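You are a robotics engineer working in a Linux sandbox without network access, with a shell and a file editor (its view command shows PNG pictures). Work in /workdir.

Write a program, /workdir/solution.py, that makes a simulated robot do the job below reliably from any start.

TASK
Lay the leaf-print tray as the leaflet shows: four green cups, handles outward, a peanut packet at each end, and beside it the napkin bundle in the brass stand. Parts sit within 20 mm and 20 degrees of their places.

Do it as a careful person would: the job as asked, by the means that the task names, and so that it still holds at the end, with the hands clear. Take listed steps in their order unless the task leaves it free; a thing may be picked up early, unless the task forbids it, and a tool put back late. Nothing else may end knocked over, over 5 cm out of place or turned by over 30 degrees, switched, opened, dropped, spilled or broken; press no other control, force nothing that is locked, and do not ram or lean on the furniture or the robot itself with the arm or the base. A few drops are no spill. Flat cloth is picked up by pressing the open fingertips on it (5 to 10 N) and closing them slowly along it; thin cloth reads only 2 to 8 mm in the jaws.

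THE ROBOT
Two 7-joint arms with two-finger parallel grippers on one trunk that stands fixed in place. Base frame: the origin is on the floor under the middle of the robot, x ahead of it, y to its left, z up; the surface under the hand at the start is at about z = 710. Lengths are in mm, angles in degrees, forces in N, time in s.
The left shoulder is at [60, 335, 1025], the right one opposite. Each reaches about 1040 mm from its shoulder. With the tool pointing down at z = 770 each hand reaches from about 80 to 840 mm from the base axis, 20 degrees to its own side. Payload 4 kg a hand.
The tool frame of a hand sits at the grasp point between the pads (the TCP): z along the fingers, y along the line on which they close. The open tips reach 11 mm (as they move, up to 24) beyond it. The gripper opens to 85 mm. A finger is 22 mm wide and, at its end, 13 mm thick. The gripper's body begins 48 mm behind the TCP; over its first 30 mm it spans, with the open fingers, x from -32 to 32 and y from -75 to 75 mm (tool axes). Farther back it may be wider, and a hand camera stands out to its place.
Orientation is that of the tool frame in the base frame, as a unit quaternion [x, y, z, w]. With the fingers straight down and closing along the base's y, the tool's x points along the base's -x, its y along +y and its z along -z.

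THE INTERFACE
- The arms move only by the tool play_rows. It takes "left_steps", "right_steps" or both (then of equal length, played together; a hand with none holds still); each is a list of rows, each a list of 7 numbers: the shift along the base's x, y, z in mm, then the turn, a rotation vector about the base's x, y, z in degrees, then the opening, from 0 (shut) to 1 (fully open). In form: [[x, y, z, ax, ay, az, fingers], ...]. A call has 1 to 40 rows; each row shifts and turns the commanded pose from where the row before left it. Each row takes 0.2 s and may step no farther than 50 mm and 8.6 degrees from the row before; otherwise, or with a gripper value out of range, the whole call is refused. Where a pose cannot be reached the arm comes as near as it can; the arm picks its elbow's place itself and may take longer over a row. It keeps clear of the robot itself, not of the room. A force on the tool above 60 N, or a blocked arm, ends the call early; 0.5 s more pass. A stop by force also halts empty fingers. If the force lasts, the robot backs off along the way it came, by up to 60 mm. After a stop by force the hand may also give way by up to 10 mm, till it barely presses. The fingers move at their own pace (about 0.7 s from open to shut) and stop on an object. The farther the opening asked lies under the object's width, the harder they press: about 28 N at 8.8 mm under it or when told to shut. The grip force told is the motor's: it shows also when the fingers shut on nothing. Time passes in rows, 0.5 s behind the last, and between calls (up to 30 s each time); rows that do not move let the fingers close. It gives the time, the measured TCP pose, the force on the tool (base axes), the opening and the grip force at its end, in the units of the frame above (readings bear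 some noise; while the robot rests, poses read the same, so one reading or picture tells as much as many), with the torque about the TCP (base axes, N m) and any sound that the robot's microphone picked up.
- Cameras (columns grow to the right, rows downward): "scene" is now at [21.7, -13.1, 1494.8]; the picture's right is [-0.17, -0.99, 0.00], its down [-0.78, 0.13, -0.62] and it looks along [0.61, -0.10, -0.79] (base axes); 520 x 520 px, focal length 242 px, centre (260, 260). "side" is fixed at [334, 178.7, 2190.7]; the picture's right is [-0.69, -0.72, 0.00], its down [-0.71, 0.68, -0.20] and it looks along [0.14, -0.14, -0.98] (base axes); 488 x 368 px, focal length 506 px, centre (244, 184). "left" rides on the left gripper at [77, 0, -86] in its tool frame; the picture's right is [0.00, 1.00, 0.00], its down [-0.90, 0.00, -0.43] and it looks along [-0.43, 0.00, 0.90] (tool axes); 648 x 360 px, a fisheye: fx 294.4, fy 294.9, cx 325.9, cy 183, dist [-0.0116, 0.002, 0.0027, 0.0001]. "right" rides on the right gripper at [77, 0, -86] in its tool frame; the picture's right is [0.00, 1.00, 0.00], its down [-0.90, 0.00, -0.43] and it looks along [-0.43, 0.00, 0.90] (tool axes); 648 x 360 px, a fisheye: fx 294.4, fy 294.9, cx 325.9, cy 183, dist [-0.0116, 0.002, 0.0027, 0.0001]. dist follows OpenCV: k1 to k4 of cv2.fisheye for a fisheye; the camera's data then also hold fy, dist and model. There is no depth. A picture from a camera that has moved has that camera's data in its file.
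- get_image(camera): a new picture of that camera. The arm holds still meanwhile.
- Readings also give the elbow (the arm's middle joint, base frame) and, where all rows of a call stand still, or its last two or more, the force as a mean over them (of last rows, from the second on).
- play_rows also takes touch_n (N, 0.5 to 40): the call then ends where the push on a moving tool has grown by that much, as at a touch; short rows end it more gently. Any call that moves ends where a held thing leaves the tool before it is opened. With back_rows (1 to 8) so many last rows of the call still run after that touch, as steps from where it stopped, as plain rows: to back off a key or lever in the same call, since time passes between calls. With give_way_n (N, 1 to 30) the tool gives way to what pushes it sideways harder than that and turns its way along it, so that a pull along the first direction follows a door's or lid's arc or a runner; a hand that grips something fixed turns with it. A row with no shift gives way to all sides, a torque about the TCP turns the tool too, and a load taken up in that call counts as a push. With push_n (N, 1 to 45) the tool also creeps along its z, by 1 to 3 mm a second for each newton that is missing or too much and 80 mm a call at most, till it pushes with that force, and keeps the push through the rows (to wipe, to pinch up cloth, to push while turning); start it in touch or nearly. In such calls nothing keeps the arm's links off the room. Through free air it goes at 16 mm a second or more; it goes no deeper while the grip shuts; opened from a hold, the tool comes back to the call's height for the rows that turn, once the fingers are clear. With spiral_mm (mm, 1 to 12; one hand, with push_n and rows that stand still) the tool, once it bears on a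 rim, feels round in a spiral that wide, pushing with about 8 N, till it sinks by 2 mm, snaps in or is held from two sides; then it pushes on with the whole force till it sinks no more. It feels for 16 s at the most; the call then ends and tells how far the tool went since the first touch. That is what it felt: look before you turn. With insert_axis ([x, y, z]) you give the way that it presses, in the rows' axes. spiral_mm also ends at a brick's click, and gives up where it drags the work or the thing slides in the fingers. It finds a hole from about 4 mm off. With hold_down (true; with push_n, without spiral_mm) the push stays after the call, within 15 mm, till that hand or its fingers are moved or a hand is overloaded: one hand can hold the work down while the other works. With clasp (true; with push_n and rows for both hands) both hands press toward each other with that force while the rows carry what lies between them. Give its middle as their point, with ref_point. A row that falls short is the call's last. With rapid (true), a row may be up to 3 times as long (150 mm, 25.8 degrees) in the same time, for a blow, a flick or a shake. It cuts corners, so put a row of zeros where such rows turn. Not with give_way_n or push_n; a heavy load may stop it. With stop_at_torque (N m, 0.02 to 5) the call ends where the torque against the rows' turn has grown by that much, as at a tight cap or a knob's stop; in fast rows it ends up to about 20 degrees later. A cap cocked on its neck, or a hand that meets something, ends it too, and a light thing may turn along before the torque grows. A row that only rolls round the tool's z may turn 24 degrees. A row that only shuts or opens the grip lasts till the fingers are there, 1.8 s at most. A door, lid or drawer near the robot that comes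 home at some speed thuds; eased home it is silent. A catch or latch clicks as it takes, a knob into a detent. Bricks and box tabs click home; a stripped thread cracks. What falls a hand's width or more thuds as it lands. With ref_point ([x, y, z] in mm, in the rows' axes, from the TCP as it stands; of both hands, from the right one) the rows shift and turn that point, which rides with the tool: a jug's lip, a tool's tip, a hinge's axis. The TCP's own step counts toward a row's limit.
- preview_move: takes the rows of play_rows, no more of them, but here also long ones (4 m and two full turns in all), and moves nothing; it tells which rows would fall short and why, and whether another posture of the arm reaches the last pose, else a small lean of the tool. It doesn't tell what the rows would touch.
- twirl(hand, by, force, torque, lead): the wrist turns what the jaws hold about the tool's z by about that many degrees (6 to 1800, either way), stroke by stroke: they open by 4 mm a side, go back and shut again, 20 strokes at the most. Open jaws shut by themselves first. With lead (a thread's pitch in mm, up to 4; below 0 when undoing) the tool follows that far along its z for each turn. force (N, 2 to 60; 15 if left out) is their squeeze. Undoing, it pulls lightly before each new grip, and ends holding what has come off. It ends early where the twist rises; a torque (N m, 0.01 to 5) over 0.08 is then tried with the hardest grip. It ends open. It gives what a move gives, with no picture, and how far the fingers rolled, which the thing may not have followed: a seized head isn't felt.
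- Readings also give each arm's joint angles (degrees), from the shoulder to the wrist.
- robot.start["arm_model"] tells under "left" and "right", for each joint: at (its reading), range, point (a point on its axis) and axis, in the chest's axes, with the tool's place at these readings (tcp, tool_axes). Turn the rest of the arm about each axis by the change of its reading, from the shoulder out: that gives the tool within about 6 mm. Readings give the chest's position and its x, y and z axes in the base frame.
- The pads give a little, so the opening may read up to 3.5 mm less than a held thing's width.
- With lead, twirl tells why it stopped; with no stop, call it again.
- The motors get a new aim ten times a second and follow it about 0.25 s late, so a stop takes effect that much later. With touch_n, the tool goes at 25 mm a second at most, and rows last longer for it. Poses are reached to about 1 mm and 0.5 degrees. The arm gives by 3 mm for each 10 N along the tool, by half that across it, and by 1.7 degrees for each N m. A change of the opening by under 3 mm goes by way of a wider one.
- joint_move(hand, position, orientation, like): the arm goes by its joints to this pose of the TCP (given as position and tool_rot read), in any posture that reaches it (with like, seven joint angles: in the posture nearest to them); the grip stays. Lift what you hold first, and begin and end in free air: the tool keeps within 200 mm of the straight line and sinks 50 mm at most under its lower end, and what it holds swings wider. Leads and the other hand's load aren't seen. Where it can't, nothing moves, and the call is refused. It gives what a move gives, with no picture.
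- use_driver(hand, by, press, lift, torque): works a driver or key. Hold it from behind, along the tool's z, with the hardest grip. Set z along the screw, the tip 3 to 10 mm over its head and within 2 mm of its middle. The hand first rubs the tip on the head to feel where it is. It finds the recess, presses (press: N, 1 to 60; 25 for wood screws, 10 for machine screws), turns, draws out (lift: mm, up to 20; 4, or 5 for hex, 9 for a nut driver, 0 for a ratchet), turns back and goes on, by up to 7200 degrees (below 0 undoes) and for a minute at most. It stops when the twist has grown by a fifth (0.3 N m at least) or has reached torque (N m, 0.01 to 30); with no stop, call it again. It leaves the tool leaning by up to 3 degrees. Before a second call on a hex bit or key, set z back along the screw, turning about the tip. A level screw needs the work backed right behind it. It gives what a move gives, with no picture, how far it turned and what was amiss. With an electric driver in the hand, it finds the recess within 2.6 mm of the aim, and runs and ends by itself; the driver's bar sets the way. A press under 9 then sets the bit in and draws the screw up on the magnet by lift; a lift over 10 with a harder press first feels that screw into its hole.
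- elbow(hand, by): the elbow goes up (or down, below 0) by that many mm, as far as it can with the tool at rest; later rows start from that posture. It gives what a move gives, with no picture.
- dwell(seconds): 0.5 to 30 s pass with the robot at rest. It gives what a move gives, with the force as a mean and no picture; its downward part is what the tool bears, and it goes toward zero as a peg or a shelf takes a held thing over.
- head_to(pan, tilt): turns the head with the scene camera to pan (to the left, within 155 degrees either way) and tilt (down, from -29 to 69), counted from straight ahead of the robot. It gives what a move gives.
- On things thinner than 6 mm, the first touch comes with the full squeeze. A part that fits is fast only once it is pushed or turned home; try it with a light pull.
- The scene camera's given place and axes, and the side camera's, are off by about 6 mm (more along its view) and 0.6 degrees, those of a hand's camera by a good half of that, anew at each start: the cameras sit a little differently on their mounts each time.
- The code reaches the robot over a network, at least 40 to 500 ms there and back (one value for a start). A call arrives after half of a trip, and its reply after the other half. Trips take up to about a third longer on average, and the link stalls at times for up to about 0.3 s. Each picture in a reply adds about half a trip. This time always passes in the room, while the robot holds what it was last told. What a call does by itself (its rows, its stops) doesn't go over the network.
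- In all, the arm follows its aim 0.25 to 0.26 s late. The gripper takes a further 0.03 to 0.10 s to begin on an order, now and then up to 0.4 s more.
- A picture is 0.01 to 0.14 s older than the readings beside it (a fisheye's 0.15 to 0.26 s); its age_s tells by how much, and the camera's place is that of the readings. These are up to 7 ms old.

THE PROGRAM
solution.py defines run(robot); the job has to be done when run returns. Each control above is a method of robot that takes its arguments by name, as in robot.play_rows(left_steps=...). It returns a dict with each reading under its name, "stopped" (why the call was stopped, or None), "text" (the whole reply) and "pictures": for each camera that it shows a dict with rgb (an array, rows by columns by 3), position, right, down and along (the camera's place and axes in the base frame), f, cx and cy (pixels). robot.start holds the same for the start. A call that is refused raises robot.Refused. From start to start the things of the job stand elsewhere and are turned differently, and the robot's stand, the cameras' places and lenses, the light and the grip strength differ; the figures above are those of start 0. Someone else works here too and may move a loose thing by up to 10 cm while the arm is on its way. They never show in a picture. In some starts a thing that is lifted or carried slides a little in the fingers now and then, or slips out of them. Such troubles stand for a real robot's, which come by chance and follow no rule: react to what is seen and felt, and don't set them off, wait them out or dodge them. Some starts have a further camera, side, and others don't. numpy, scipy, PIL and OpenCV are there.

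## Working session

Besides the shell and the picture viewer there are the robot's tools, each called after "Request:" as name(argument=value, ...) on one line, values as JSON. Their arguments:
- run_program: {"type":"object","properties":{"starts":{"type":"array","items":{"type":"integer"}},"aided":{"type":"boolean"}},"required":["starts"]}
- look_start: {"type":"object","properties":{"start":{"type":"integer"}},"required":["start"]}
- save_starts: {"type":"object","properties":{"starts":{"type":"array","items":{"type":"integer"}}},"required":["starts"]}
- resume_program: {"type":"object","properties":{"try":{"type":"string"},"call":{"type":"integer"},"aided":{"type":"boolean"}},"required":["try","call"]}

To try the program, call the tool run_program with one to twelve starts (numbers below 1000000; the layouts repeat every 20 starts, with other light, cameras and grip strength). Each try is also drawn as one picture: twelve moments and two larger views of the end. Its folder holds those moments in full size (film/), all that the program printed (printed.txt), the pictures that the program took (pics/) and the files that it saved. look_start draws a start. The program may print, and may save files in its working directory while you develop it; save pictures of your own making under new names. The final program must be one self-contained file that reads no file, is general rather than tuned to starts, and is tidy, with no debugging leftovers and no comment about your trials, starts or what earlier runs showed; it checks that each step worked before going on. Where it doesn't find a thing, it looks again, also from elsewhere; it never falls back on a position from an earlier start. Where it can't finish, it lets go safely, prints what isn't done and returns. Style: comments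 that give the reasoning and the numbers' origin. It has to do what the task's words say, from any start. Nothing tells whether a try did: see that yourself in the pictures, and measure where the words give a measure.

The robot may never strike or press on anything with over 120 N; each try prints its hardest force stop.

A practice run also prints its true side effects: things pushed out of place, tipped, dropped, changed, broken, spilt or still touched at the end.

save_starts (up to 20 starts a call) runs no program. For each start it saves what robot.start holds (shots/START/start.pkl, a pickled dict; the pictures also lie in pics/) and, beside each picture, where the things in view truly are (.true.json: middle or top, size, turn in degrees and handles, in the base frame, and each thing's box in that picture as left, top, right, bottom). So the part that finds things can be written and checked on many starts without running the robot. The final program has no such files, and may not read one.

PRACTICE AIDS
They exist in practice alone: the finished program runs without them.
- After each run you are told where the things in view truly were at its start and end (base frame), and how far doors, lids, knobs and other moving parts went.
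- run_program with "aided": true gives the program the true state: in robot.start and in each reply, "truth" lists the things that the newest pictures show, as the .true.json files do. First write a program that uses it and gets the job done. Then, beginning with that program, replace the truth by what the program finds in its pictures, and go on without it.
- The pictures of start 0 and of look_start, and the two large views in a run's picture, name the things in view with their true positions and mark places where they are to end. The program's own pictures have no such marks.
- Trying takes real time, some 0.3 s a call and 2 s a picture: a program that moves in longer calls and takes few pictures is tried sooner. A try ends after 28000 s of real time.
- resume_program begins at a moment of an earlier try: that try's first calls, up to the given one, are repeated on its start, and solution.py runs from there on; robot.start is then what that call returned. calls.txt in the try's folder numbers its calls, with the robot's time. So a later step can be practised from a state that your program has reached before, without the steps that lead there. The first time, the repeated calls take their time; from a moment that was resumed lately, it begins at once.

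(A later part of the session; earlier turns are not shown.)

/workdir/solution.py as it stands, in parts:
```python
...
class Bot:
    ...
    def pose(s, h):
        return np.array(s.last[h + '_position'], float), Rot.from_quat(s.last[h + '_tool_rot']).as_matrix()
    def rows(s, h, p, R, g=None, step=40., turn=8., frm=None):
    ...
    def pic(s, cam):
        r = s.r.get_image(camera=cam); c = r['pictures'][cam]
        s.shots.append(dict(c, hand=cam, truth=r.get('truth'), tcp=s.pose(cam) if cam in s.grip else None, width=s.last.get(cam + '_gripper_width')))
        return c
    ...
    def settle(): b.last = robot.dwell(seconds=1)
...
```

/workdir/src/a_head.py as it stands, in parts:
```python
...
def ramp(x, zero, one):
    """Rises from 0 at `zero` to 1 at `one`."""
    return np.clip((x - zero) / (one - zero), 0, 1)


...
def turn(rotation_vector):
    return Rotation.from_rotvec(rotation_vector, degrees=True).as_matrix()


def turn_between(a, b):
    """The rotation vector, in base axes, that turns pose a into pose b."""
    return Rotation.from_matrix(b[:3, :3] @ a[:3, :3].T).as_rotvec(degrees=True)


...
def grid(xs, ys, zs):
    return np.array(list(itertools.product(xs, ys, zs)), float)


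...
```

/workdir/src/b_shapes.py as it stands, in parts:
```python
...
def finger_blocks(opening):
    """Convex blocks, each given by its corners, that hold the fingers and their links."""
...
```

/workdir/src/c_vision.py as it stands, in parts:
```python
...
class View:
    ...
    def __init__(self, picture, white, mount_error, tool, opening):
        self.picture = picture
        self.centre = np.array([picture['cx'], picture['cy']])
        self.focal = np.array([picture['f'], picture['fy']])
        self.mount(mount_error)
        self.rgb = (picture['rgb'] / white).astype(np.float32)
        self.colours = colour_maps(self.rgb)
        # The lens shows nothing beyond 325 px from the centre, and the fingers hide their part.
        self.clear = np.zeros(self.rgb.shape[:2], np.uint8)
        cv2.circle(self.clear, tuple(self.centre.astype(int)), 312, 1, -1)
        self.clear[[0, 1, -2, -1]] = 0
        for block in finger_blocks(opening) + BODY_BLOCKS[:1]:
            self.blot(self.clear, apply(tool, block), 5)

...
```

View /workdir/tmp/a.png

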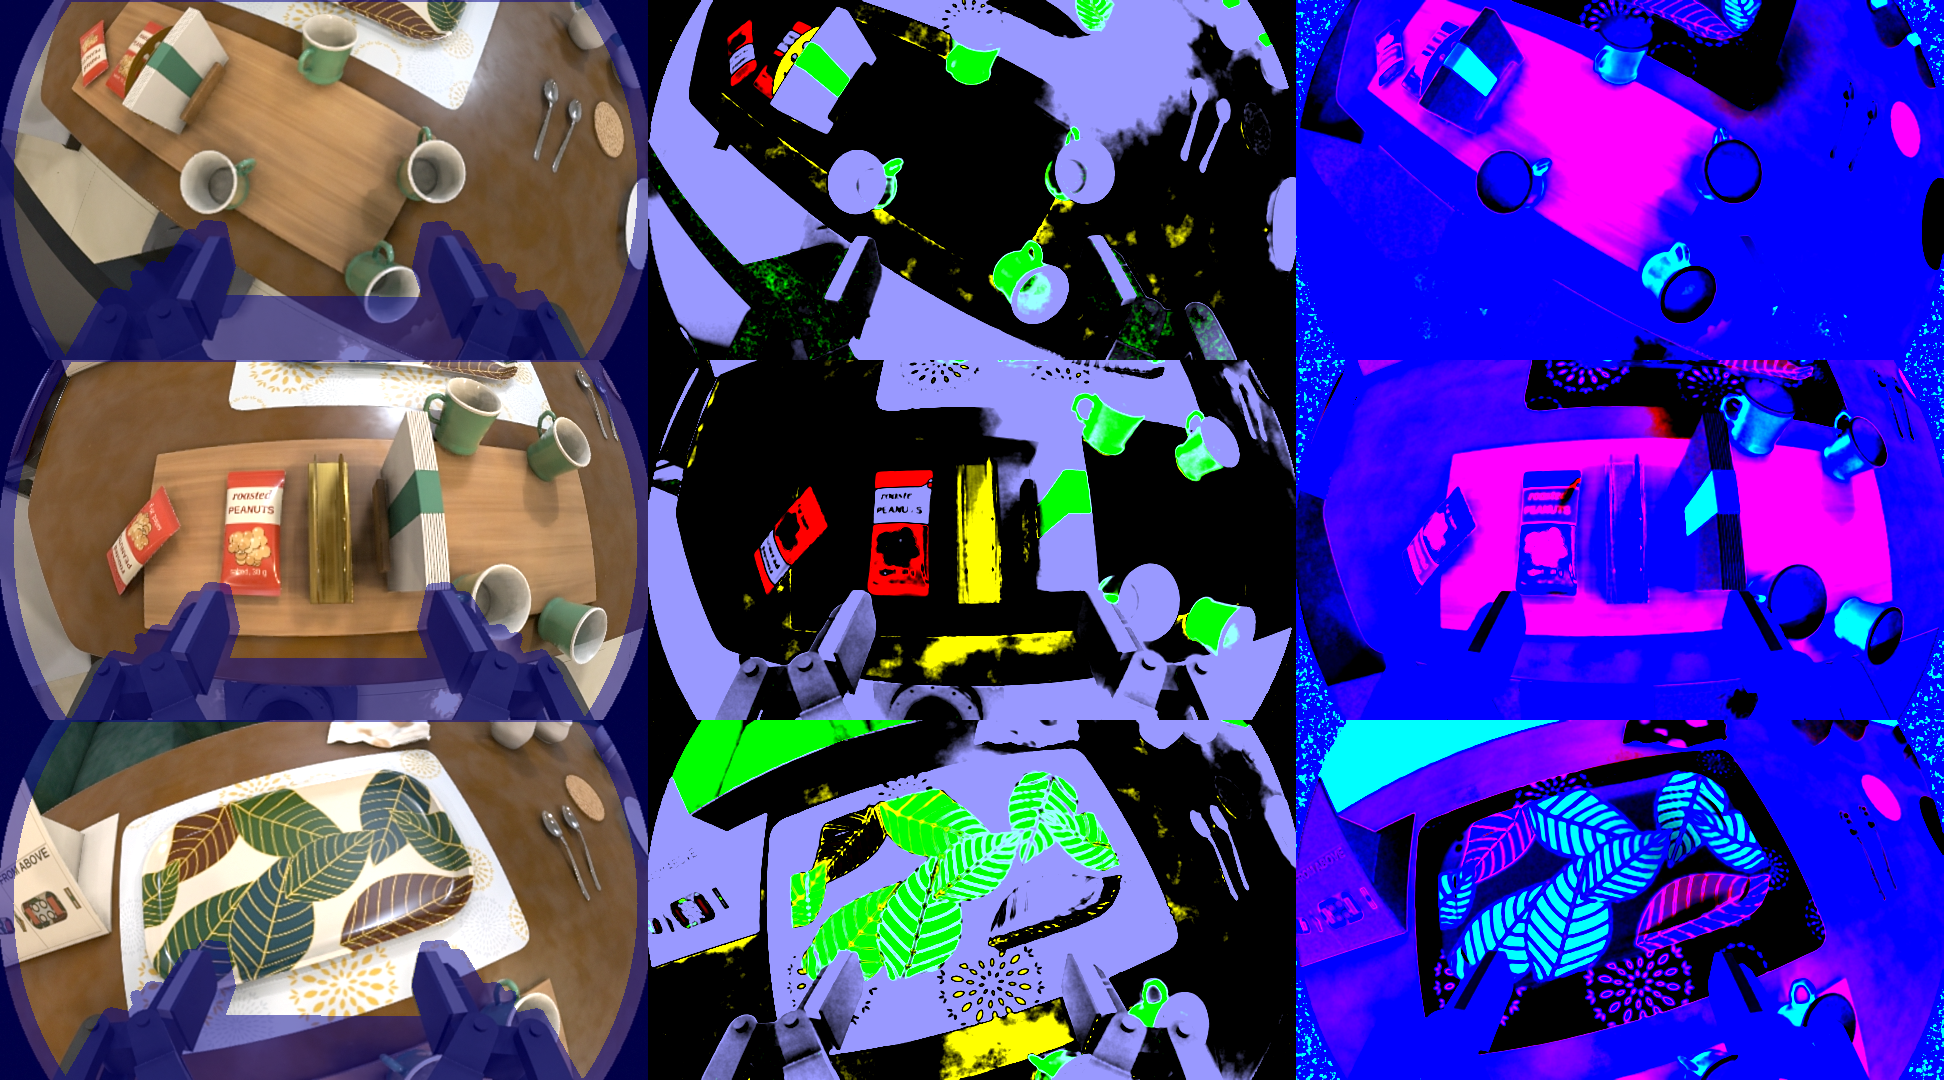

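```bash
cd /workdir; python3 - <<'EOF'
s=open('src/c_vision.py').read()
s=s.replace("for block in finger_blocks(opening) + BODY_BLOCKS[:1]:","for block in finger_blocks(opening) + [grid((-16, 16), (-30, 30), (-70, -48))]:")
open('src/c_vision.py','w').write(s)
EOF
cat > src/d_arms.py <<'EOF'

# ----------------------------------------------------------------------------------------------
# The arms
# ----------------------------------------------------------------------------------------------

SIDES = {'left': 1, 'right': -1}
# Link lengths from the arm model: shoulder to elbow, elbow to wrist, wrist to TCP.
UPPER_ARM, FOREARM, HAND = 420.8, 314.4, 309.5
# The wrist can be 243 to 735 mm from the shoulder; the elbow is kept off both its ends.
NEAR, FAR = 270, 722


def shoulder(hand):
    return np.array([60, 335 * SIDES[hand], 1025.0])


def pointing(bearing, pitch):
    """The tool's axes when it leans `pitch` from straight down toward `bearing`, camera on top."""
    return turn(bearing * Z) @ turn(-pitch * Y) @ np.diag([1., -1, -1])


def postures(hand, tools):
    """Joint angles with the elbow straight up, for an array of tool poses, and the arm's stretch.

    The wrist has two solutions; they come along the first axis, joint 6 positive, then negative.
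    """
    to_wrist = tools[..., :3, 3] - HAND * tools[..., :3, 2] - shoulder(hand)
    stretch = np.linalg.norm(to_wrist, axis=-1)
    d = np.clip(stretch, UPPER_ARM - FOREARM + 1, UPPER_ARM + FOREARM - 1)
    bearing = np.arctan2(to_wrist[..., 1], to_wrist[..., 0])
    lift = (np.arccos(to_wrist[..., 2] / stretch)
            - np.arccos((UPPER_ARM ** 2 + d ** 2 - FOREARM ** 2) / (2 * UPPER_ARM * d)))
    bend = np.pi - np.arccos((UPPER_ARM ** 2 + FOREARM ** 2 - d ** 2) / (2 * UPPER_ARM * FOREARM))
    forearm = Rotation.from_euler('ZY', np.c_[bearing.ravel(), (lift + bend).ravel()]).as_matrix()
    m = np.swapaxes(forearm.reshape(d.shape + (3, 3)), -1, -2) @ tools[..., :3, :3] * (-1, -1, 1)
    side, solutions = SIDES[hand], []
    for s in (1, -1):
        solutions.append(np.stack([
            -side * bearing, lift, 0 * lift, bend,
            side * np.arctan2(s * m[..., 1, 2], s * m[..., 0, 2]),
            s * np.arccos(np.clip(m[..., 2, 2], -1, 1)),
            side * np.arctan2(s * m[..., 2, 1], -s * m[..., 2, 0])], -1))
    return np.degrees(solutions), stretch


def strain(hand, paths):
    """How awkward paths of tool poses (path, step, 4, 4) are for an arm; infinite out of reach.

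    Also returns the posture to begin each in. Along a path the wrist either keeps to one of its
    solutions or bends straight through from one to the other.
    """
    joints, stretch = postures(hand, paths)
    straight = np.where(abs(joints[0, ..., 4:5]) <= 90, joints[0], joints[1])
    joints = np.concatenate([joints, straight[None]])
    roll, bend, twist = joints[..., 4], joints[..., 5], joints[..., 6]
    swing = (abs(np.diff(roll)) + abs(np.diff(twist))).max(-1, initial=0)
    cost = (ramp(np.maximum(abs(roll), abs(twist)), 110, 170).max(-1) + ramp(swing, 40, 120)
            + ramp(abs(bend), 90, 112).max(-1) + ramp(stretch, FAR - 30, FAR).max(-1)
            + ramp(stretch, NEAR + 80, NEAR).max(-1) + 0.2 * abs(roll).mean(-1) / 90)
    # The wrist's joints end at 175, 117 and 175 degrees.
    limits = ((abs(roll) > 168) | (abs(bend) > 112) | (abs(twist) > 168) | (abs(joints[..., 0]) > 100)
              | (stretch < NEAR) | (stretch > FAR)).any(-1) | (swing > 170)
    cost[limits] = np.inf
    which = cost.argmin(0)
    return cost.min(0), joints[which, np.arange(len(paths)), 0]


def reaches(hand, tool):
    return np.isfinite(strain(hand, tool[None, None])[0][0])


def rows_between(a, b, opening, step):
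    """Rows along the straight way from pose a to b, eased at both ends so that nothing swings."""
    shift, rotation = b[:3, 3] - a[:3, 3], turn_between(a, b)
    # A row may turn 8.6 degrees; slow rows turn slowly too.
    count = max(np.linalg.norm(shift) / step, np.linalg.norm(rotation) / min(7, step))
    shares = np.ones(max(1, math.ceil(count)))
    if step > 10:
        shares = np.r_[0.25, 0.6, shares[1:], 0.6, 0.25]
    return [[*map(float, shift * s), *map(float, rotation * s), opening / FULL_OPENING]
            for s in shares / shares.sum()]


class Arms:
    """Moves the arms and keeps their latest readings."""

    def __init__(self, robot):
        self.robot = robot
        self.readings = robot.start
        self.opening = dict.fromkeys(SIDES, FULL_OPENING)   # as last ordered

    def tool(self, hand):
        return pose(self.readings[hand + '_position'],
                    Rotation.from_quat(self.readings[hand + '_tool_rot']).as_matrix())

    def width(self, hand):
        return self.readings[hand + '_gripper_width']

    def play(self, hand, rows, **options):
        """Plays rows, 40 to a call. Returns why they were stopped, or None."""
        for first in range(0, len(rows), 40):
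            self.readings = self.robot.play_rows(**{hand + '_steps': rows[first:first + 40]}, **options)
            if self.readings['stopped']:
                return self.readings['stopped']
        return None

    def still(self, hand, count):
        return [[0.0] * 6 + [self.opening[hand] / FULL_OPENING]] * count

    def go(self, hand, *way, step=35):
        """Moves straight from pose to pose and lets the arm settle. Returns why it stopped, or None."""
        rows = []
        for a, b in zip((self.tool(hand),) + way, way):
            rows += rows_between(a, b, self.opening[hand], step)
        return self.play(hand, rows + self.still(hand, 2))

    def feel(self, hand, target, force, step):
        """Moves slowly toward a pose; stops at a touch. Returns why it stopped, or None."""
        rows = rows_between(self.tool(hand), target, self.opening[hand], step)
        return self.play(hand, rows, touch_n=force)

    def can_follow(self, hand, way):
        """Whether the arm, from its present posture, reaches every pose on a way."""
        rows = []
        for a, b in zip([self.tool(hand)] + way, way):
            rows.append([*map(float, b[:3, 3] - a[:3, 3]), *map(float, turn_between(a, b)), 1.0])
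        return 'fall short' not in self.robot.preview_move(**{hand + '_steps': rows})['text']

    def swing(self, hand, target, posture=None):
        """Takes an empty hand to a pose in free air by its joints, in a known good posture."""
        if posture is None:
            posture = strain(hand, target[None, None])[1][0]
        try:
            self.readings = self.robot.joint_move(
                hand=hand, position=target[:3, 3].tolist(), like=posture.tolist(),
                orientation=Rotation.from_matrix(target[:3, :3]).as_quat().tolist())
        except self.robot.Refused:
            return False
        return not self.readings['stopped']

    def set_fingers(self, hand, opening):
        self.opening[hand] = float(np.clip(opening, 0, FULL_OPENING))
        return self.play(hand, self.still(hand, 3))

EOF
cat > dev/e5.py <<'EOF'
import pickle
def run(robot):
    A = Arms(robot); shots = []
    bd = [np.array(t['centre']) for t in robot.start['truth'] if t['name'] == 'snack board'][0]
    tray = np.array([round((bd[0] + 278 - 12) / 50) * 50 + 12, round((bd[1] - 52 + 22) / 50) * 50 - 22, 0]); bd[2] = 0
    def look(h, cam, az, pitch, jump=True):
        R = pointing(az, pitch); T = pose(np.array(cam, float) - R @ CAMERA, R)
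        if not reaches(h, T): print('no reach', h, cam, az, pitch)
        if jump: ok = A.swing(h, T); A.play(h, A.still(h, 1))
        else: ok = not A.go(h, T)
        r = robot.get_image(camera=h); t = A.tool(h)
        if not ok or gap(t, T)[0] > 1: print('miss', cam, gap(t, T))
        shots.append(dict(r['pictures'][h], hand=h, truth=r.get('truth'), tcp=(t[:3, 3], t[:3, :3]), width=A.width(h)))
    A.swing('left', pose((380, 500, 1020), pointing(0, 10)))
    look('right', (600, -130, 1150), 10, 40)
    look('right', tray + (-150, -60, 1060), 80, 20)
    look('right', tray + (-170, 0, 1060), -55, 25)
    look('right', tray + (-120, -150, 1080), 10, 42)
    look('right', tray + (-120, 50, 1080), 15, 42)
    look('right', bd + (-30, 140, 1110), 20, 22)
    look('right', bd + (-30, -160, 1110), 5, 22)
    pickle.dump(shots, open('shots.pkl', 'wb'))
EOF
cat src/*.py dev/e5.py > solution.py
```

```text
(no output)
```

Request:
run_program(starts=[21,22,25,27,29,31], aided=true)

```text
start 21: the program ran to its end; ended at 67 s after 22 calls; force stops 0; side effects: none; picture: runs/009_start21/film.png
truly, at the start (base frame, mm): green cup middle [464.0, -227.0, 750.0], turned -133.0 degrees; green cup middle [476.0, -373.0, 750.0], turned 49.0 degrees; green cup middle [365.0, -265.0, 750.0], turned 74.0 degrees; green cup middle [326.0, -382.0, 747.0], turned -87.0 degrees; peanut packet middle [396.0, 135.0, 728.0], turned 120.0 degrees; peanut packet middle [451.0, 28.0, 728.0], turned -94.0 degrees; brass napkin stand middle [449.0, -42.0, 752.0], turned -2.0 degrees; napkin bundle middle [446.0, -100.0, 770.0], turned -2.0 degrees; snack board middle [446.0, -115.0, 727.0], turned -92.0 degrees; teaspoon middle [650.0, -525.0, 717.0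], turned 5.0 degrees; teaspoon middle [655.0, -575.0, 717.0], turned -4.0 degrees; leaf-print serving tray middle [712.0, -172.0, 720.0], turned -88.0 degrees; placemat middle [708.0, -174.0, 710.0]; leaflet middle [821.0, 225.0, 830.0], turned -91.0 degrees
truly, at the end (base frame, mm): green cup middle [464.0, -227.0, 750.0], turned -133.0 degrees; green cup middle [476.0, -373.0, 750.0], turned 49.0 degrees; green cup middle [365.0, -265.0, 750.0], turned 74.0 degrees; green cup middle [326.0, -382.0, 747.0], turned -87.0 degrees; peanut packet middle [396.0, 135.0, 728.0], turned 120.0 degrees; peanut packet middle [451.0, 28.0, 728.0], turned -94.0 degrees; brass napkin stand middle [449.0, -42.0, 752.0], turned -2.0 degrees; napkin bundle middle [446.0, -100.0, 770.0], turned -2.0 degrees; snack board middle [446.0, -115.0, 727.0], turned -92.0 degrees; paper napkin middle [632.0, 602.0, 743.0]; paper napkin middle [627.0, 611.0, 742.0]; paper napkin middle [630.0, 606.0, 741.0]; paper napkin middle [631.0, 614.0, 743.0]; snack packet middle [661.0, 527.0, 743.0], turned 89.0 degrees; zip bag middle [640.0, 613.0, 739.0]; snack packet middle [661.0, 526.0, 724.0], turned 90.0 degrees

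start 22: the program ran to its end; ended at 56 s after 22 calls; force stops 0; side effects: none; picture: runs/009_start22/film.png
truly, at the start (base frame, mm): green cup middle [586.0, -120.0, 750.0], turned -104.0 degrees; green cup middle [633.0, -245.0, 745.0], turned -51.0 degrees; green cup middle [444.0, -80.0, 750.0], turned 48.0 degrees; green cup middle [452.0, -233.0, 750.0], turned 74.0 degrees; peanut packet middle [580.0, 261.0, 724.0], turned -19.0 degrees; peanut packet middle [534.0, 126.0, 728.0], turned -95.0 degrees; brass napkin stand middle [530.0, 56.0, 752.0], turned -3.0 degrees; napkin bundle middle [527.0, -2.0, 770.0], turned -3.0 degrees; snack board middle [527.0, -17.0, 727.0], turned -93.0 degrees
truly, at the end (base frame, mm): green cup middle [586.0, -120.0, 750.0], turned -104.0 degrees; green cup middle [633.0, -245.0, 745.0], turned -51.0 degrees; green cup middle [444.0, -80.0, 750.0], turned 48.0 degrees; green cup middle [452.0, -233.0, 750.0], turned 74.0 degrees; peanut packet middle [580.0, 261.0, 724.0], turned -19.0 degrees; peanut packet middle [534.0, 126.0, 728.0], turned -95.0 degrees; brass napkin stand middle [530.0, 56.0, 752.0], turned -3.0 degrees; napkin bundle middle [527.0, -2.0, 770.0], turned -3.0 degrees; snack board middle [527.0, -17.0, 727.0], turned -93.0 degrees

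start 25: the program ran to its end; ended at 52 s after 22 calls; force stops 0; side effects: none; picture: runs/009_start25/film.png
truly, at the start (base frame, mm): green cup middle [710.0, -105.0, 750.0], turned 113.0 degrees; green cup middle [707.0, -275.0, 750.0], turned -74.0 degrees; green cup middle [511.0, -92.0, 746.0], turned -96.0 degrees; green cup middle [558.0, -278.0, 749.0], turned 135.0 degrees; peanut packet middle [653.0, 253.0, 728.0], turned 84.0 degrees; peanut packet middle [625.0, 136.0, 728.0], turned -92.0 degrees; brass napkin stand middle [625.0, 66.0, 752.0], turned 0.0 degrees; napkin bundle middle [624.0, 8.0, 770.0], turned 0.0 degrees; snack board middle [624.0, -7.0, 727.0], turned -90.0 degrees
truly, at the end (base frame, mm): green cup middle [710.0, -105.0, 750.0], turned 113.0 degrees; green cup middle [707.0, -275.0, 750.0], turned -74.0 degrees; green cup middle [511.0, -92.0, 746.0], turned -96.0 degrees; green cup middle [558.0, -278.0, 749.0], turned 135.0 degrees; peanut packet middle [653.0, 253.0, 728.0], turned 84.0 degrees; peanut packet middle [625.0, 136.0, 728.0], turned -92.0 degrees; brass napkin stand middle [625.0, 66.0, 752.0], turned 0.0 degrees; napkin bundle middle [624.0, 8.0, 770.0], turned 0.0 degrees; snack board middle [624.0, -7.0, 727.0], turned -90.0 degrees
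no reach right [ 742  -72 1060] -55 25

start 27: the program ran to its end; ended at 59 s after 22 calls; force stops 0; side effects: none; picture: runs/009_start27/film.png
truly, at the start (base frame, mm): green cup middle [541.0, -277.0, 750.0], turned -139.0 degrees; green cup middle [553.0, -389.0, 750.0], turned -99.0 degrees; green cup middle [362.0, -221.0, 747.0], turned 67.0 degrees; green cup middle [391.0, -374.0, 750.0], turned -85.0 degrees; peanut packet middle [499.0, 147.0, 727.0], turned 46.0 degrees; peanut packet middle [466.0, 37.0, 728.0], turned 86.0 degrees; brass napkin stand middle [443.0, -48.0, 752.0], turned 12.0 degrees; napkin bundle middle [470.0, -108.0, 770.0], turned 1.0 degrees; snack board middle [470.0, -123.0, 727.0], turned -89.0 degrees; teaspoon middle [700.0, -525.0, 717.0], turned 5.0 degrees; teaspoon middle [705.0, -575.0, 717.0], turned -4.0 degrees; placemat middle [758.0, -174.0, 710.0]; leaf-print serving tray middle [762.0, -172.0, 719.0], turned -88.0 degrees; leaflet middle [813.0, 228.0, 830.0], turned -92.0 degrees
truly, at the end (base frame, mm): green cup middle [541.0, -277.0, 750.0], turned -139.0 degrees; green cup middle [553.0, -389.0, 750.0], turned -99.0 degrees; green cup middle [362.0, -221.0, 747.0], turned 67.0 degrees; green cup middle [391.0, -374.0, 750.0], turned -85.0 degrees; peanut packet middle [499.0, 147.0, 727.0], turned 46.0 degrees; peanut packet middle [466.0, 37.0, 728.0], turned 86.0 degrees; brass napkin stand middle [443.0, -48.0, 752.0], turned 12.0 degrees; napkin bundle middle [470.0, -108.0, 770.0], turned 1.0 degrees; snack board middle [470.0, -123.0, 727.0], turned -89.0 degrees; paper napkin middle [677.0, 611.0, 742.0]; paper napkin middle [682.0, 602.0, 743.0]; paper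 napkin middle [681.0, 614.0, 743.0]; snack packet middle [711.0, 527.0, 743.0], turned 89.0 degrees; zip bag middle [690.0, 613.0, 739.0]; napkin holder middle [671.0, 654.0, 727.0], turned 39.0 degrees; snack packet middle [711.0, 526.0, 724.0], turned 90.0 degrees

start 29: the program ran to its end; ended at 63 s after 22 calls; force stops 0; side effects: none; picture: runs/009_start29/film.png
truly, at the start (base frame, mm): green cup middle [481.0, -142.0, 750.0], turned 125.0 degrees; green cup middle [450.0, -296.0, 746.0], turned -12.0 degrees; green cup middle [337.0, -92.0, 750.0], turned 31.0 degrees; green cup middle [352.0, -255.0, 750.0], turned 102.0 degrees; peanut packet middle [507.0, 246.0, 728.0], turned -58.0 degrees; peanut packet middle [411.0, 132.0, 728.0], turned -93.0 degrees; brass napkin stand middle [410.0, 62.0, 752.0], turned -1.0 degrees; napkin bundle middle [408.0, 4.0, 770.0], turned -1.0 degrees; leaflet middle [780.0, 322.0, 830.0], turned -90.0 degrees; snack board middle [408.0, -11.0, 727.0], turned -91.0 degrees; leaf-print serving tray middle [712.0, -72.0, 720.0], turned -88.0 degrees; placemat middle [708.0, -74.0, 710.0]; teaspoon middle [650.0, -425.0, 717.0], turned 5.0 degrees; teaspoon middle [655.0, -475.0, 717.0], turned -4.0 degrees
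truly, at the end (base frame, mm): green cup middle [481.0, -142.0, 750.0], turned 125.0 degrees; green cup middle [450.0, -296.0, 746.0], turned -12.0 degrees; green cup middle [337.0, -92.0, 750.0], turned 31.0 degrees; green cup middle [352.0, -255.0, 750.0], turned 102.0 degrees; peanut packet middle [507.0, 246.0, 728.0], turned -58.0 degrees; peanut packet middle [411.0, 132.0, 728.0], turned -93.0 degrees; brass napkin stand middle [410.0, 62.0, 752.0], turned -1.0 degrees; napkin bundle middle [408.0, 4.0, 770.0], turned -1.0 degrees; snack board middle [408.0, -11.0, 727.0], turned -91.0 degrees; snack packet middle [661.0, 627.0, 743.0], turned 89.0 degrees; paper napkin middle [632.0, 702.0, 743.0]; paper napkin middle [627.0, 711.0, 742.0]; snack packet middle [661.0, 626.0, 724.0], turned 90.0 degrees; paper napkin middle [631.0, 714.0, 743.0]; zip bag middle [640.0, 713.0, 739.0]

start 31: the program ran to its end; ended at 66 s after 22 calls; force stops 0; side effects: none; picture: runs/009_start31/film.png
truly, at the start (base frame, mm): green cup middle [563.0, -202.0, 750.0], turned -68.0 degrees; green cup middle [536.0, -395.0, 748.0], turned 15.0 degrees; green cup middle [374.0, -206.0, 749.0], turned 38.0 degrees; green cup middle [356.0, -362.0, 744.0], turned 170.0 degrees; peanut packet middle [486.0, 137.0, 728.0], turned -109.0 degrees; peanut packet middle [475.0, 23.0, 728.0], turned -92.0 degrees; brass napkin stand middle [475.0, -47.0, 752.0], turned 0.0 degrees; napkin bundle middle [475.0, -105.0, 770.0], turned 0.0 degrees; snack board middle [475.0, -120.0, 727.0], turned -90.0 degrees; leaflet middle [814.0, 227.0, 830.0], turned -89.0 degrees; teaspoon middle [700.0, -525.0, 717.0], turned 5.0 degrees; placemat middle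 [757.0, -175.0, 710.0]; leaf-print serving tray middle [762.0, -172.0, 719.0], turned -89.0 degrees; teaspoon middle [705.0, -575.0, 717.0], turned -4.0 degrees
truly, at the end (base frame, mm): green cup middle [563.0, -202.0, 750.0], turned -68.0 degrees; green cup middle [536.0, -395.0, 748.0], turned 15.0 degrees; green cup middle [374.0, -206.0, 749.0], turned 38.0 degrees; green cup middle [356.0, -362.0, 744.0], turned 170.0 degrees; peanut packet middle [486.0, 137.0, 728.0], turned -109.0 degrees; peanut packet middle [475.0, 23.0, 728.0], turned -92.0 degrees; brass napkin stand middle [475.0, -47.0, 752.0], turned 0.0 degrees; napkin bundle middle [475.0, -105.0, 770.0], turned 0.0 degrees; snack board middle [475.0, -120.0, 727.0], turned -90.0 degrees; paper napkin middle [677.0, 611.0, 742.0]; paper napkin middle [682.0, 602.0, 743.0]; paper napkin middle [681.0, 614.0, 743.0]; snack packet middle [712.0, 527.0, 743.0], turned 89.0 degrees; zip bag middle [690.0, 613.0, 739.0]; napkin holder middle [672.0, 654.0, 727.0], turned 39.0 degrees; snack packet middle [712.0, 526.0, 724.0], turned 90.0 degrees
```

```bash
cd /workdir && ls -la . src dev runs && cat src/a_head.py src/b_shapes.py
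```

```text
.:
total 68
drwxr-xr-x  9 agent agent  4096 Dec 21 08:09 .
drwxr-xr-x 22 root  root   4096 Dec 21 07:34 ..
drwxr-xr-x  2 agent agent  4096 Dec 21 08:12 dev
drwxr-xr-x  2 agent agent  4096 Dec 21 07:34 pics
drwxr-xr-x 18 agent agent  4096 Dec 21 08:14 runs
drwxr-xr-x 22 agent agent  4096 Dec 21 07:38 shots
-rw-r--r--  1 agent agent 32492 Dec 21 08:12 solution.py
drwxr-xr-x  2 agent agent  4096 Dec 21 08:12 src
drwxr-xr-x  3 agent agent  4096 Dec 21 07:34 start0
drwxr-xr-x  2 agent agent  4096 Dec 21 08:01 tmp

dev:
total 44
drwxr-xr-x 2 agent agent 4096 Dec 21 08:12 .
drwxr-xr-x 9 agent agent 4096 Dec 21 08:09 ..
-rw-r--r-- 1 agent agent 2877 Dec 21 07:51 base.py
-rw-r--r-- 1 agent agent 5194 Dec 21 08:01 cam.py
-rw-r--r-- 1 agent agent 1122 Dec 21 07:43 e1.py
-rw-r--r-- 1 agent agent  963 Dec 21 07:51 e2.py
-rw-r--r-- 1 agent agent  991 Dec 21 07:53 e3.py
-rw-r--r-- 1 agent agent 1344 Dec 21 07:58 e4.py
-rw-r--r-- 1 agent agent 1265 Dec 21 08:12 e5.py
-rw-r--r-- 1 agent agent 1837 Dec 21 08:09 vt.py

runs:
total 72
drwxr-xr-x 18 agent agent 4096 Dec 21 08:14 .
drwxr-xr-x  9 agent agent 4096 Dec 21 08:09 ..
drwxr-xr-x  3 agent agent 4096 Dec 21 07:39 002_start1
drwxr-xr-x  4 agent agent 4096 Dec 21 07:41 003_start1
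drwxr-xr-x  4 agent agent 4096 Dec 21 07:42 004_start1
drwxr-xr-x  4 agent agent 4096 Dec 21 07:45 005_start1
drwxr-xr-x  4 agent agent 4096 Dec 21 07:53 006_start16
drwxr-xr-x  4 agent agent 4096 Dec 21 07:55 007_start0
drwxr-xr-x  4 agent agent 4096 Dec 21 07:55 007_start13
drwxr-xr-x  4 agent agent 4096 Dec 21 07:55 007_start4
drwxr-xr-x  4 agent agent 4096 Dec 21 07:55 007_start7
drwxr-xr-x  4 agent agent 4096 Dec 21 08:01 008_start14
drwxr-xr-x  4 agent agent 4096 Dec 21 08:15 009_start21
drwxr-xr-x  4 agent agent 4096 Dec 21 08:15 009_start22
drwxr-xr-x  4 agent agent 4096 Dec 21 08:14 009_start25
drwxr-xr-x  4 agent agent 4096 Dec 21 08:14 009_start27
drwxr-xr-x  4 agent agent 4096 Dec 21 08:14 009_start29
drwxr-xr-x  4 agent agent 4096 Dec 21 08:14 009_start31

src:
total 48
drwxr-xr-x 2 agent agent  4096 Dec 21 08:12 .
drwxr-xr-x 9 agent agent  4096 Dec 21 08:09 ..
-rw-r--r-- 1 agent agent  2407 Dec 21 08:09 a_head.py
-rw-r--r-- 1 agent agent  4727 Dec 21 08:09 b_shapes.py
-rw-r--r-- 1 agent agent 17361 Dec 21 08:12 c_vision.py
-rw-r--r-- 1 agent agent  6732 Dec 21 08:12 d_arms.py
"""Lays the leaf-print tray as its leaflet shows: cups, stand, napkin bundle, packets.

The hand cameras find the things by fitting the outlines of small shape models to their pictures.
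A planner picks a grasp that is in reach and clear of the neighbours both where a part is and where
it is to go; if there is none, the part is first set down on the board, turned as needed. After each
move the program looks again and goes on from what it sees.

Lengths are in mm, angles in degrees. A pose is a 4 x 4 matrix in the base frame.
"""
import itertools
import math

import cv2
import numpy as np
from scipy.optimize import least_squares
from scipy.spatial.transform import Rotation

# ----------------------------------------------------------------------------------------------
# Poses
# ----------------------------------------------------------------------------------------------

X, Y, Z = np.eye(3)


def unit(v):
    return v / (np.linalg.norm(v, axis=-1, keepdims=True) + 1e-9)


def ramp(x, zero, one):
    """Rises from 0 at `zero` to 1 at `one`."""
    return np.clip((x - zero) / (one - zero), 0, 1)


def wrap(angle):
    return (angle + 180) % 360 - 180


def turn(rotation_vector):
    return Rotation.from_rotvec(rotation_vector, degrees=True).as_matrix()


def turn_between(a, b):
    """The rotation vector, in base axes, that turns pose a into pose b."""
    return Rotation.from_matrix(b[:3, :3] @ a[:3, :3].T).as_rotvec(degrees=True)


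def pose(position=(0, 0, 0), rotation=np.eye(3)):
    T = np.eye(4)
    T[:3, :3], T[:3, 3] = rotation, position
    return T


def shifted(T, by):
    return pose(by) @ T


def apply(T, points):
    return np.asarray(points, float) @ T[:3, :3].T + T[:3, 3]


def between(a, b, share):
    return pose(a[:3, 3] + share * (b[:3, 3] - a[:3, 3]), turn(share * turn_between(a, b)) @ a[:3, :3])


def yaw_of(T):
    return math.degrees(math.atan2(T[1, 0] - T[0, 1], T[0, 0] + T[1, 1]))


def tilt_of(T):
    return math.degrees(math.acos(np.clip(T[2, 2], -1, 1)))


def gap(a, b):
    """How far apart two poses are: distance and angle."""
    return np.linalg.norm(a[:3, 3] - b[:3, 3]), np.linalg.norm(turn_between(a, b))


def grid(xs, ys, zs):
    return np.array(list(itertools.product(xs, ys, zs)), float)


def circle(radius, z):
    a = np.radians(np.arange(0, 360, 10))
    return np.c_[radius * np.cos(a), radius * np.sin(a), np.full(len(a), z)]


# ----------------------------------------------------------------------------------------------
# The things. Sizes are measured on the things themselves. Each has its origin in the middle of
# its underside, z up.
# ----------------------------------------------------------------------------------------------

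TABLE_Z = 710        # given with the robot; parts are set down by touch, so it need not be exact
BOARD_TOP = 8        # the board's thickness
TRAY_FLOOR = 3       # the tray's floor above its foot

# Middle line of a cup's handle, a 6 mm tube on the cup's +x side.
HANDLE = np.array([(29, 0, 51), (35, 0, 52), (40, 0, 50), (44, 0, 46), (46, 0, 38), (45, 0, 30),
                   (41, 0, 24), (35, 0, 19), (28, 0, 17)], float)


def arch(y):
    """Edge of one of the stand's two plates: half an ellipse on the 3 mm base."""
    a = np.radians(np.arange(0, 181, 12))
    return np.c_[62 * np.cos(a), np.full(len(a), y), 3 + 65 * np.sin(a)]


def rounded(half_x, half_y, radius, z):
    ring = circle(radius, z)
    return ring + np.sign(ring + 1e-6) * (half_x - radius, half_y - radius, 0)


# How a thing looks: convex patches (colour, corner points, normal if it shows from one side only).
# Later patches cover earlier ones.
LOOKS = {
    'cup': [('green', np.r_[circle(26, 3), circle(27.5, 58)], None),
            ('white', circle(29, 62), Z)],
    'packet': [('red', np.r_[grid((-57.5, 57.5), (-27, 27), (9.5,)),
                             grid((-36, 36), (-17, 17), (1, 18))], None),
               ('white', np.r_[grid((7, 42), (-26.5, 26.5), (10,)),
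                               grid((7, 42), (-14, 14), (17,))], Z)],
    'stand': [('brass', grid((-66, 66), (-19, 19), (0, 3)), None),
              ('brass', np.r_[arch(-12.5), arch(-10)], None),
              ('brass', np.r_[arch(12.5), arch(10)], None)],
    'bundle': [('white', grid((-57.5, 57.5), (-7.5, 7.5), (0, 105)), None),
               ('green', grid((-14, 14), (-7.5, 7.5), (105,)), Z),
               ('green', grid((-14, 14), (7.5,), (0, 105)), Y),
               ('green', grid((-14, 14), (-7.5,), (0, 105)), -Y)],
    'tray': [('print', rounded(97.5, 172.5, 60, 16), None)],
    'board': [('wood', grid((-95, 95), (-265, 265), (BOARD_TOP,)), None)],
}
CORNERS = {kind: np.concatenate([p[1] for p in patches]) for kind, patches in LOOKS.items()}
MIDDLE = {kind: (p.min(0) + p.max(0)) / 2 for kind, p in CORNERS.items()}


class Thing:
    def __init__(self, kind, T, quality=0.0):
        self.kind, self.T, self.quality = kind, T, quality

    @property
    def middle(self):
        return apply(self.T, MIDDLE[self.kind])

    @property
    def corners(self):
        return apply(self.T, CORNERS[self.kind])

    def __repr__(self):
        x, y, z = self.T[:3, 3]
        return (f'{self.kind} at ({x:.0f}, {y:.0f}, {z:.0f}), turned {yaw_of(self.T):.0f}, '
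                f'leaning {tilt_of(self.T):.0f}')


# ----------------------------------------------------------------------------------------------
# The hand's shape, in tool axes
# ----------------------------------------------------------------------------------------------

FULL_OPENING = 85
CAMERA = np.array([77., 0, -86])   # the hand camera's place
CAMERA_LEAN = 25.5                 # it looks back at the fingers by this angle


def tip_reach(opening):
    """How far the fingertips reach beyond the TCP: they swing on 57.5 mm links, from 11 to 24."""
    return math.sqrt(57.5 ** 2 - (opening / 2 - 5.5) ** 2) - 33


def finger_blocks(opening):
    """Convex blocks, each given by its corners, that hold the fingers and their links."""
    y, z = opening / 2, tip_reach(opening)
    one = [grid((-11, 11), (y, y + 8), (z - 7, z)),                  # the pad's end
           grid((-11, 11), (y, y + 13), (z - 33, z - 7)),            # the finger
           grid((-15, 15), (y + 1, y + 16), (z - 50, z - 33)),       # its knuckle
           grid((-10, 10), (y + 16, y + 31), (z - 56, z - 44)),      # the spur behind that
           np.stack([grid((-19, 19), (5, 21), (-80,)),               # the inner link
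                     grid((-19, 19), (y + 1, y + 16), (z - 42,))], 1).reshape(-1, 3),
           grid((-9, 9), (60, 75), (-93, -33))]                      # the outer link, which stays out
    return one + [block * (1, -1, 1) for block in one]


BODY_BLOCKS = [grid((-32, 32), (-24, 24), (-62, -48)),      # palm
               grid((-32, 32), (-42, 42), (-82, -62)),
               grid((-54, 40), (-42, 42), (-142, -82)),     # motor
               grid((40, 98), (-22, 22), (-125, -80)),      # camera
               grid((40, 82), (-46, 46), (-165, -138)),     # its bracket
               grid((-42, 42), (-42, 42), (-300, -142))]    # wrist
```

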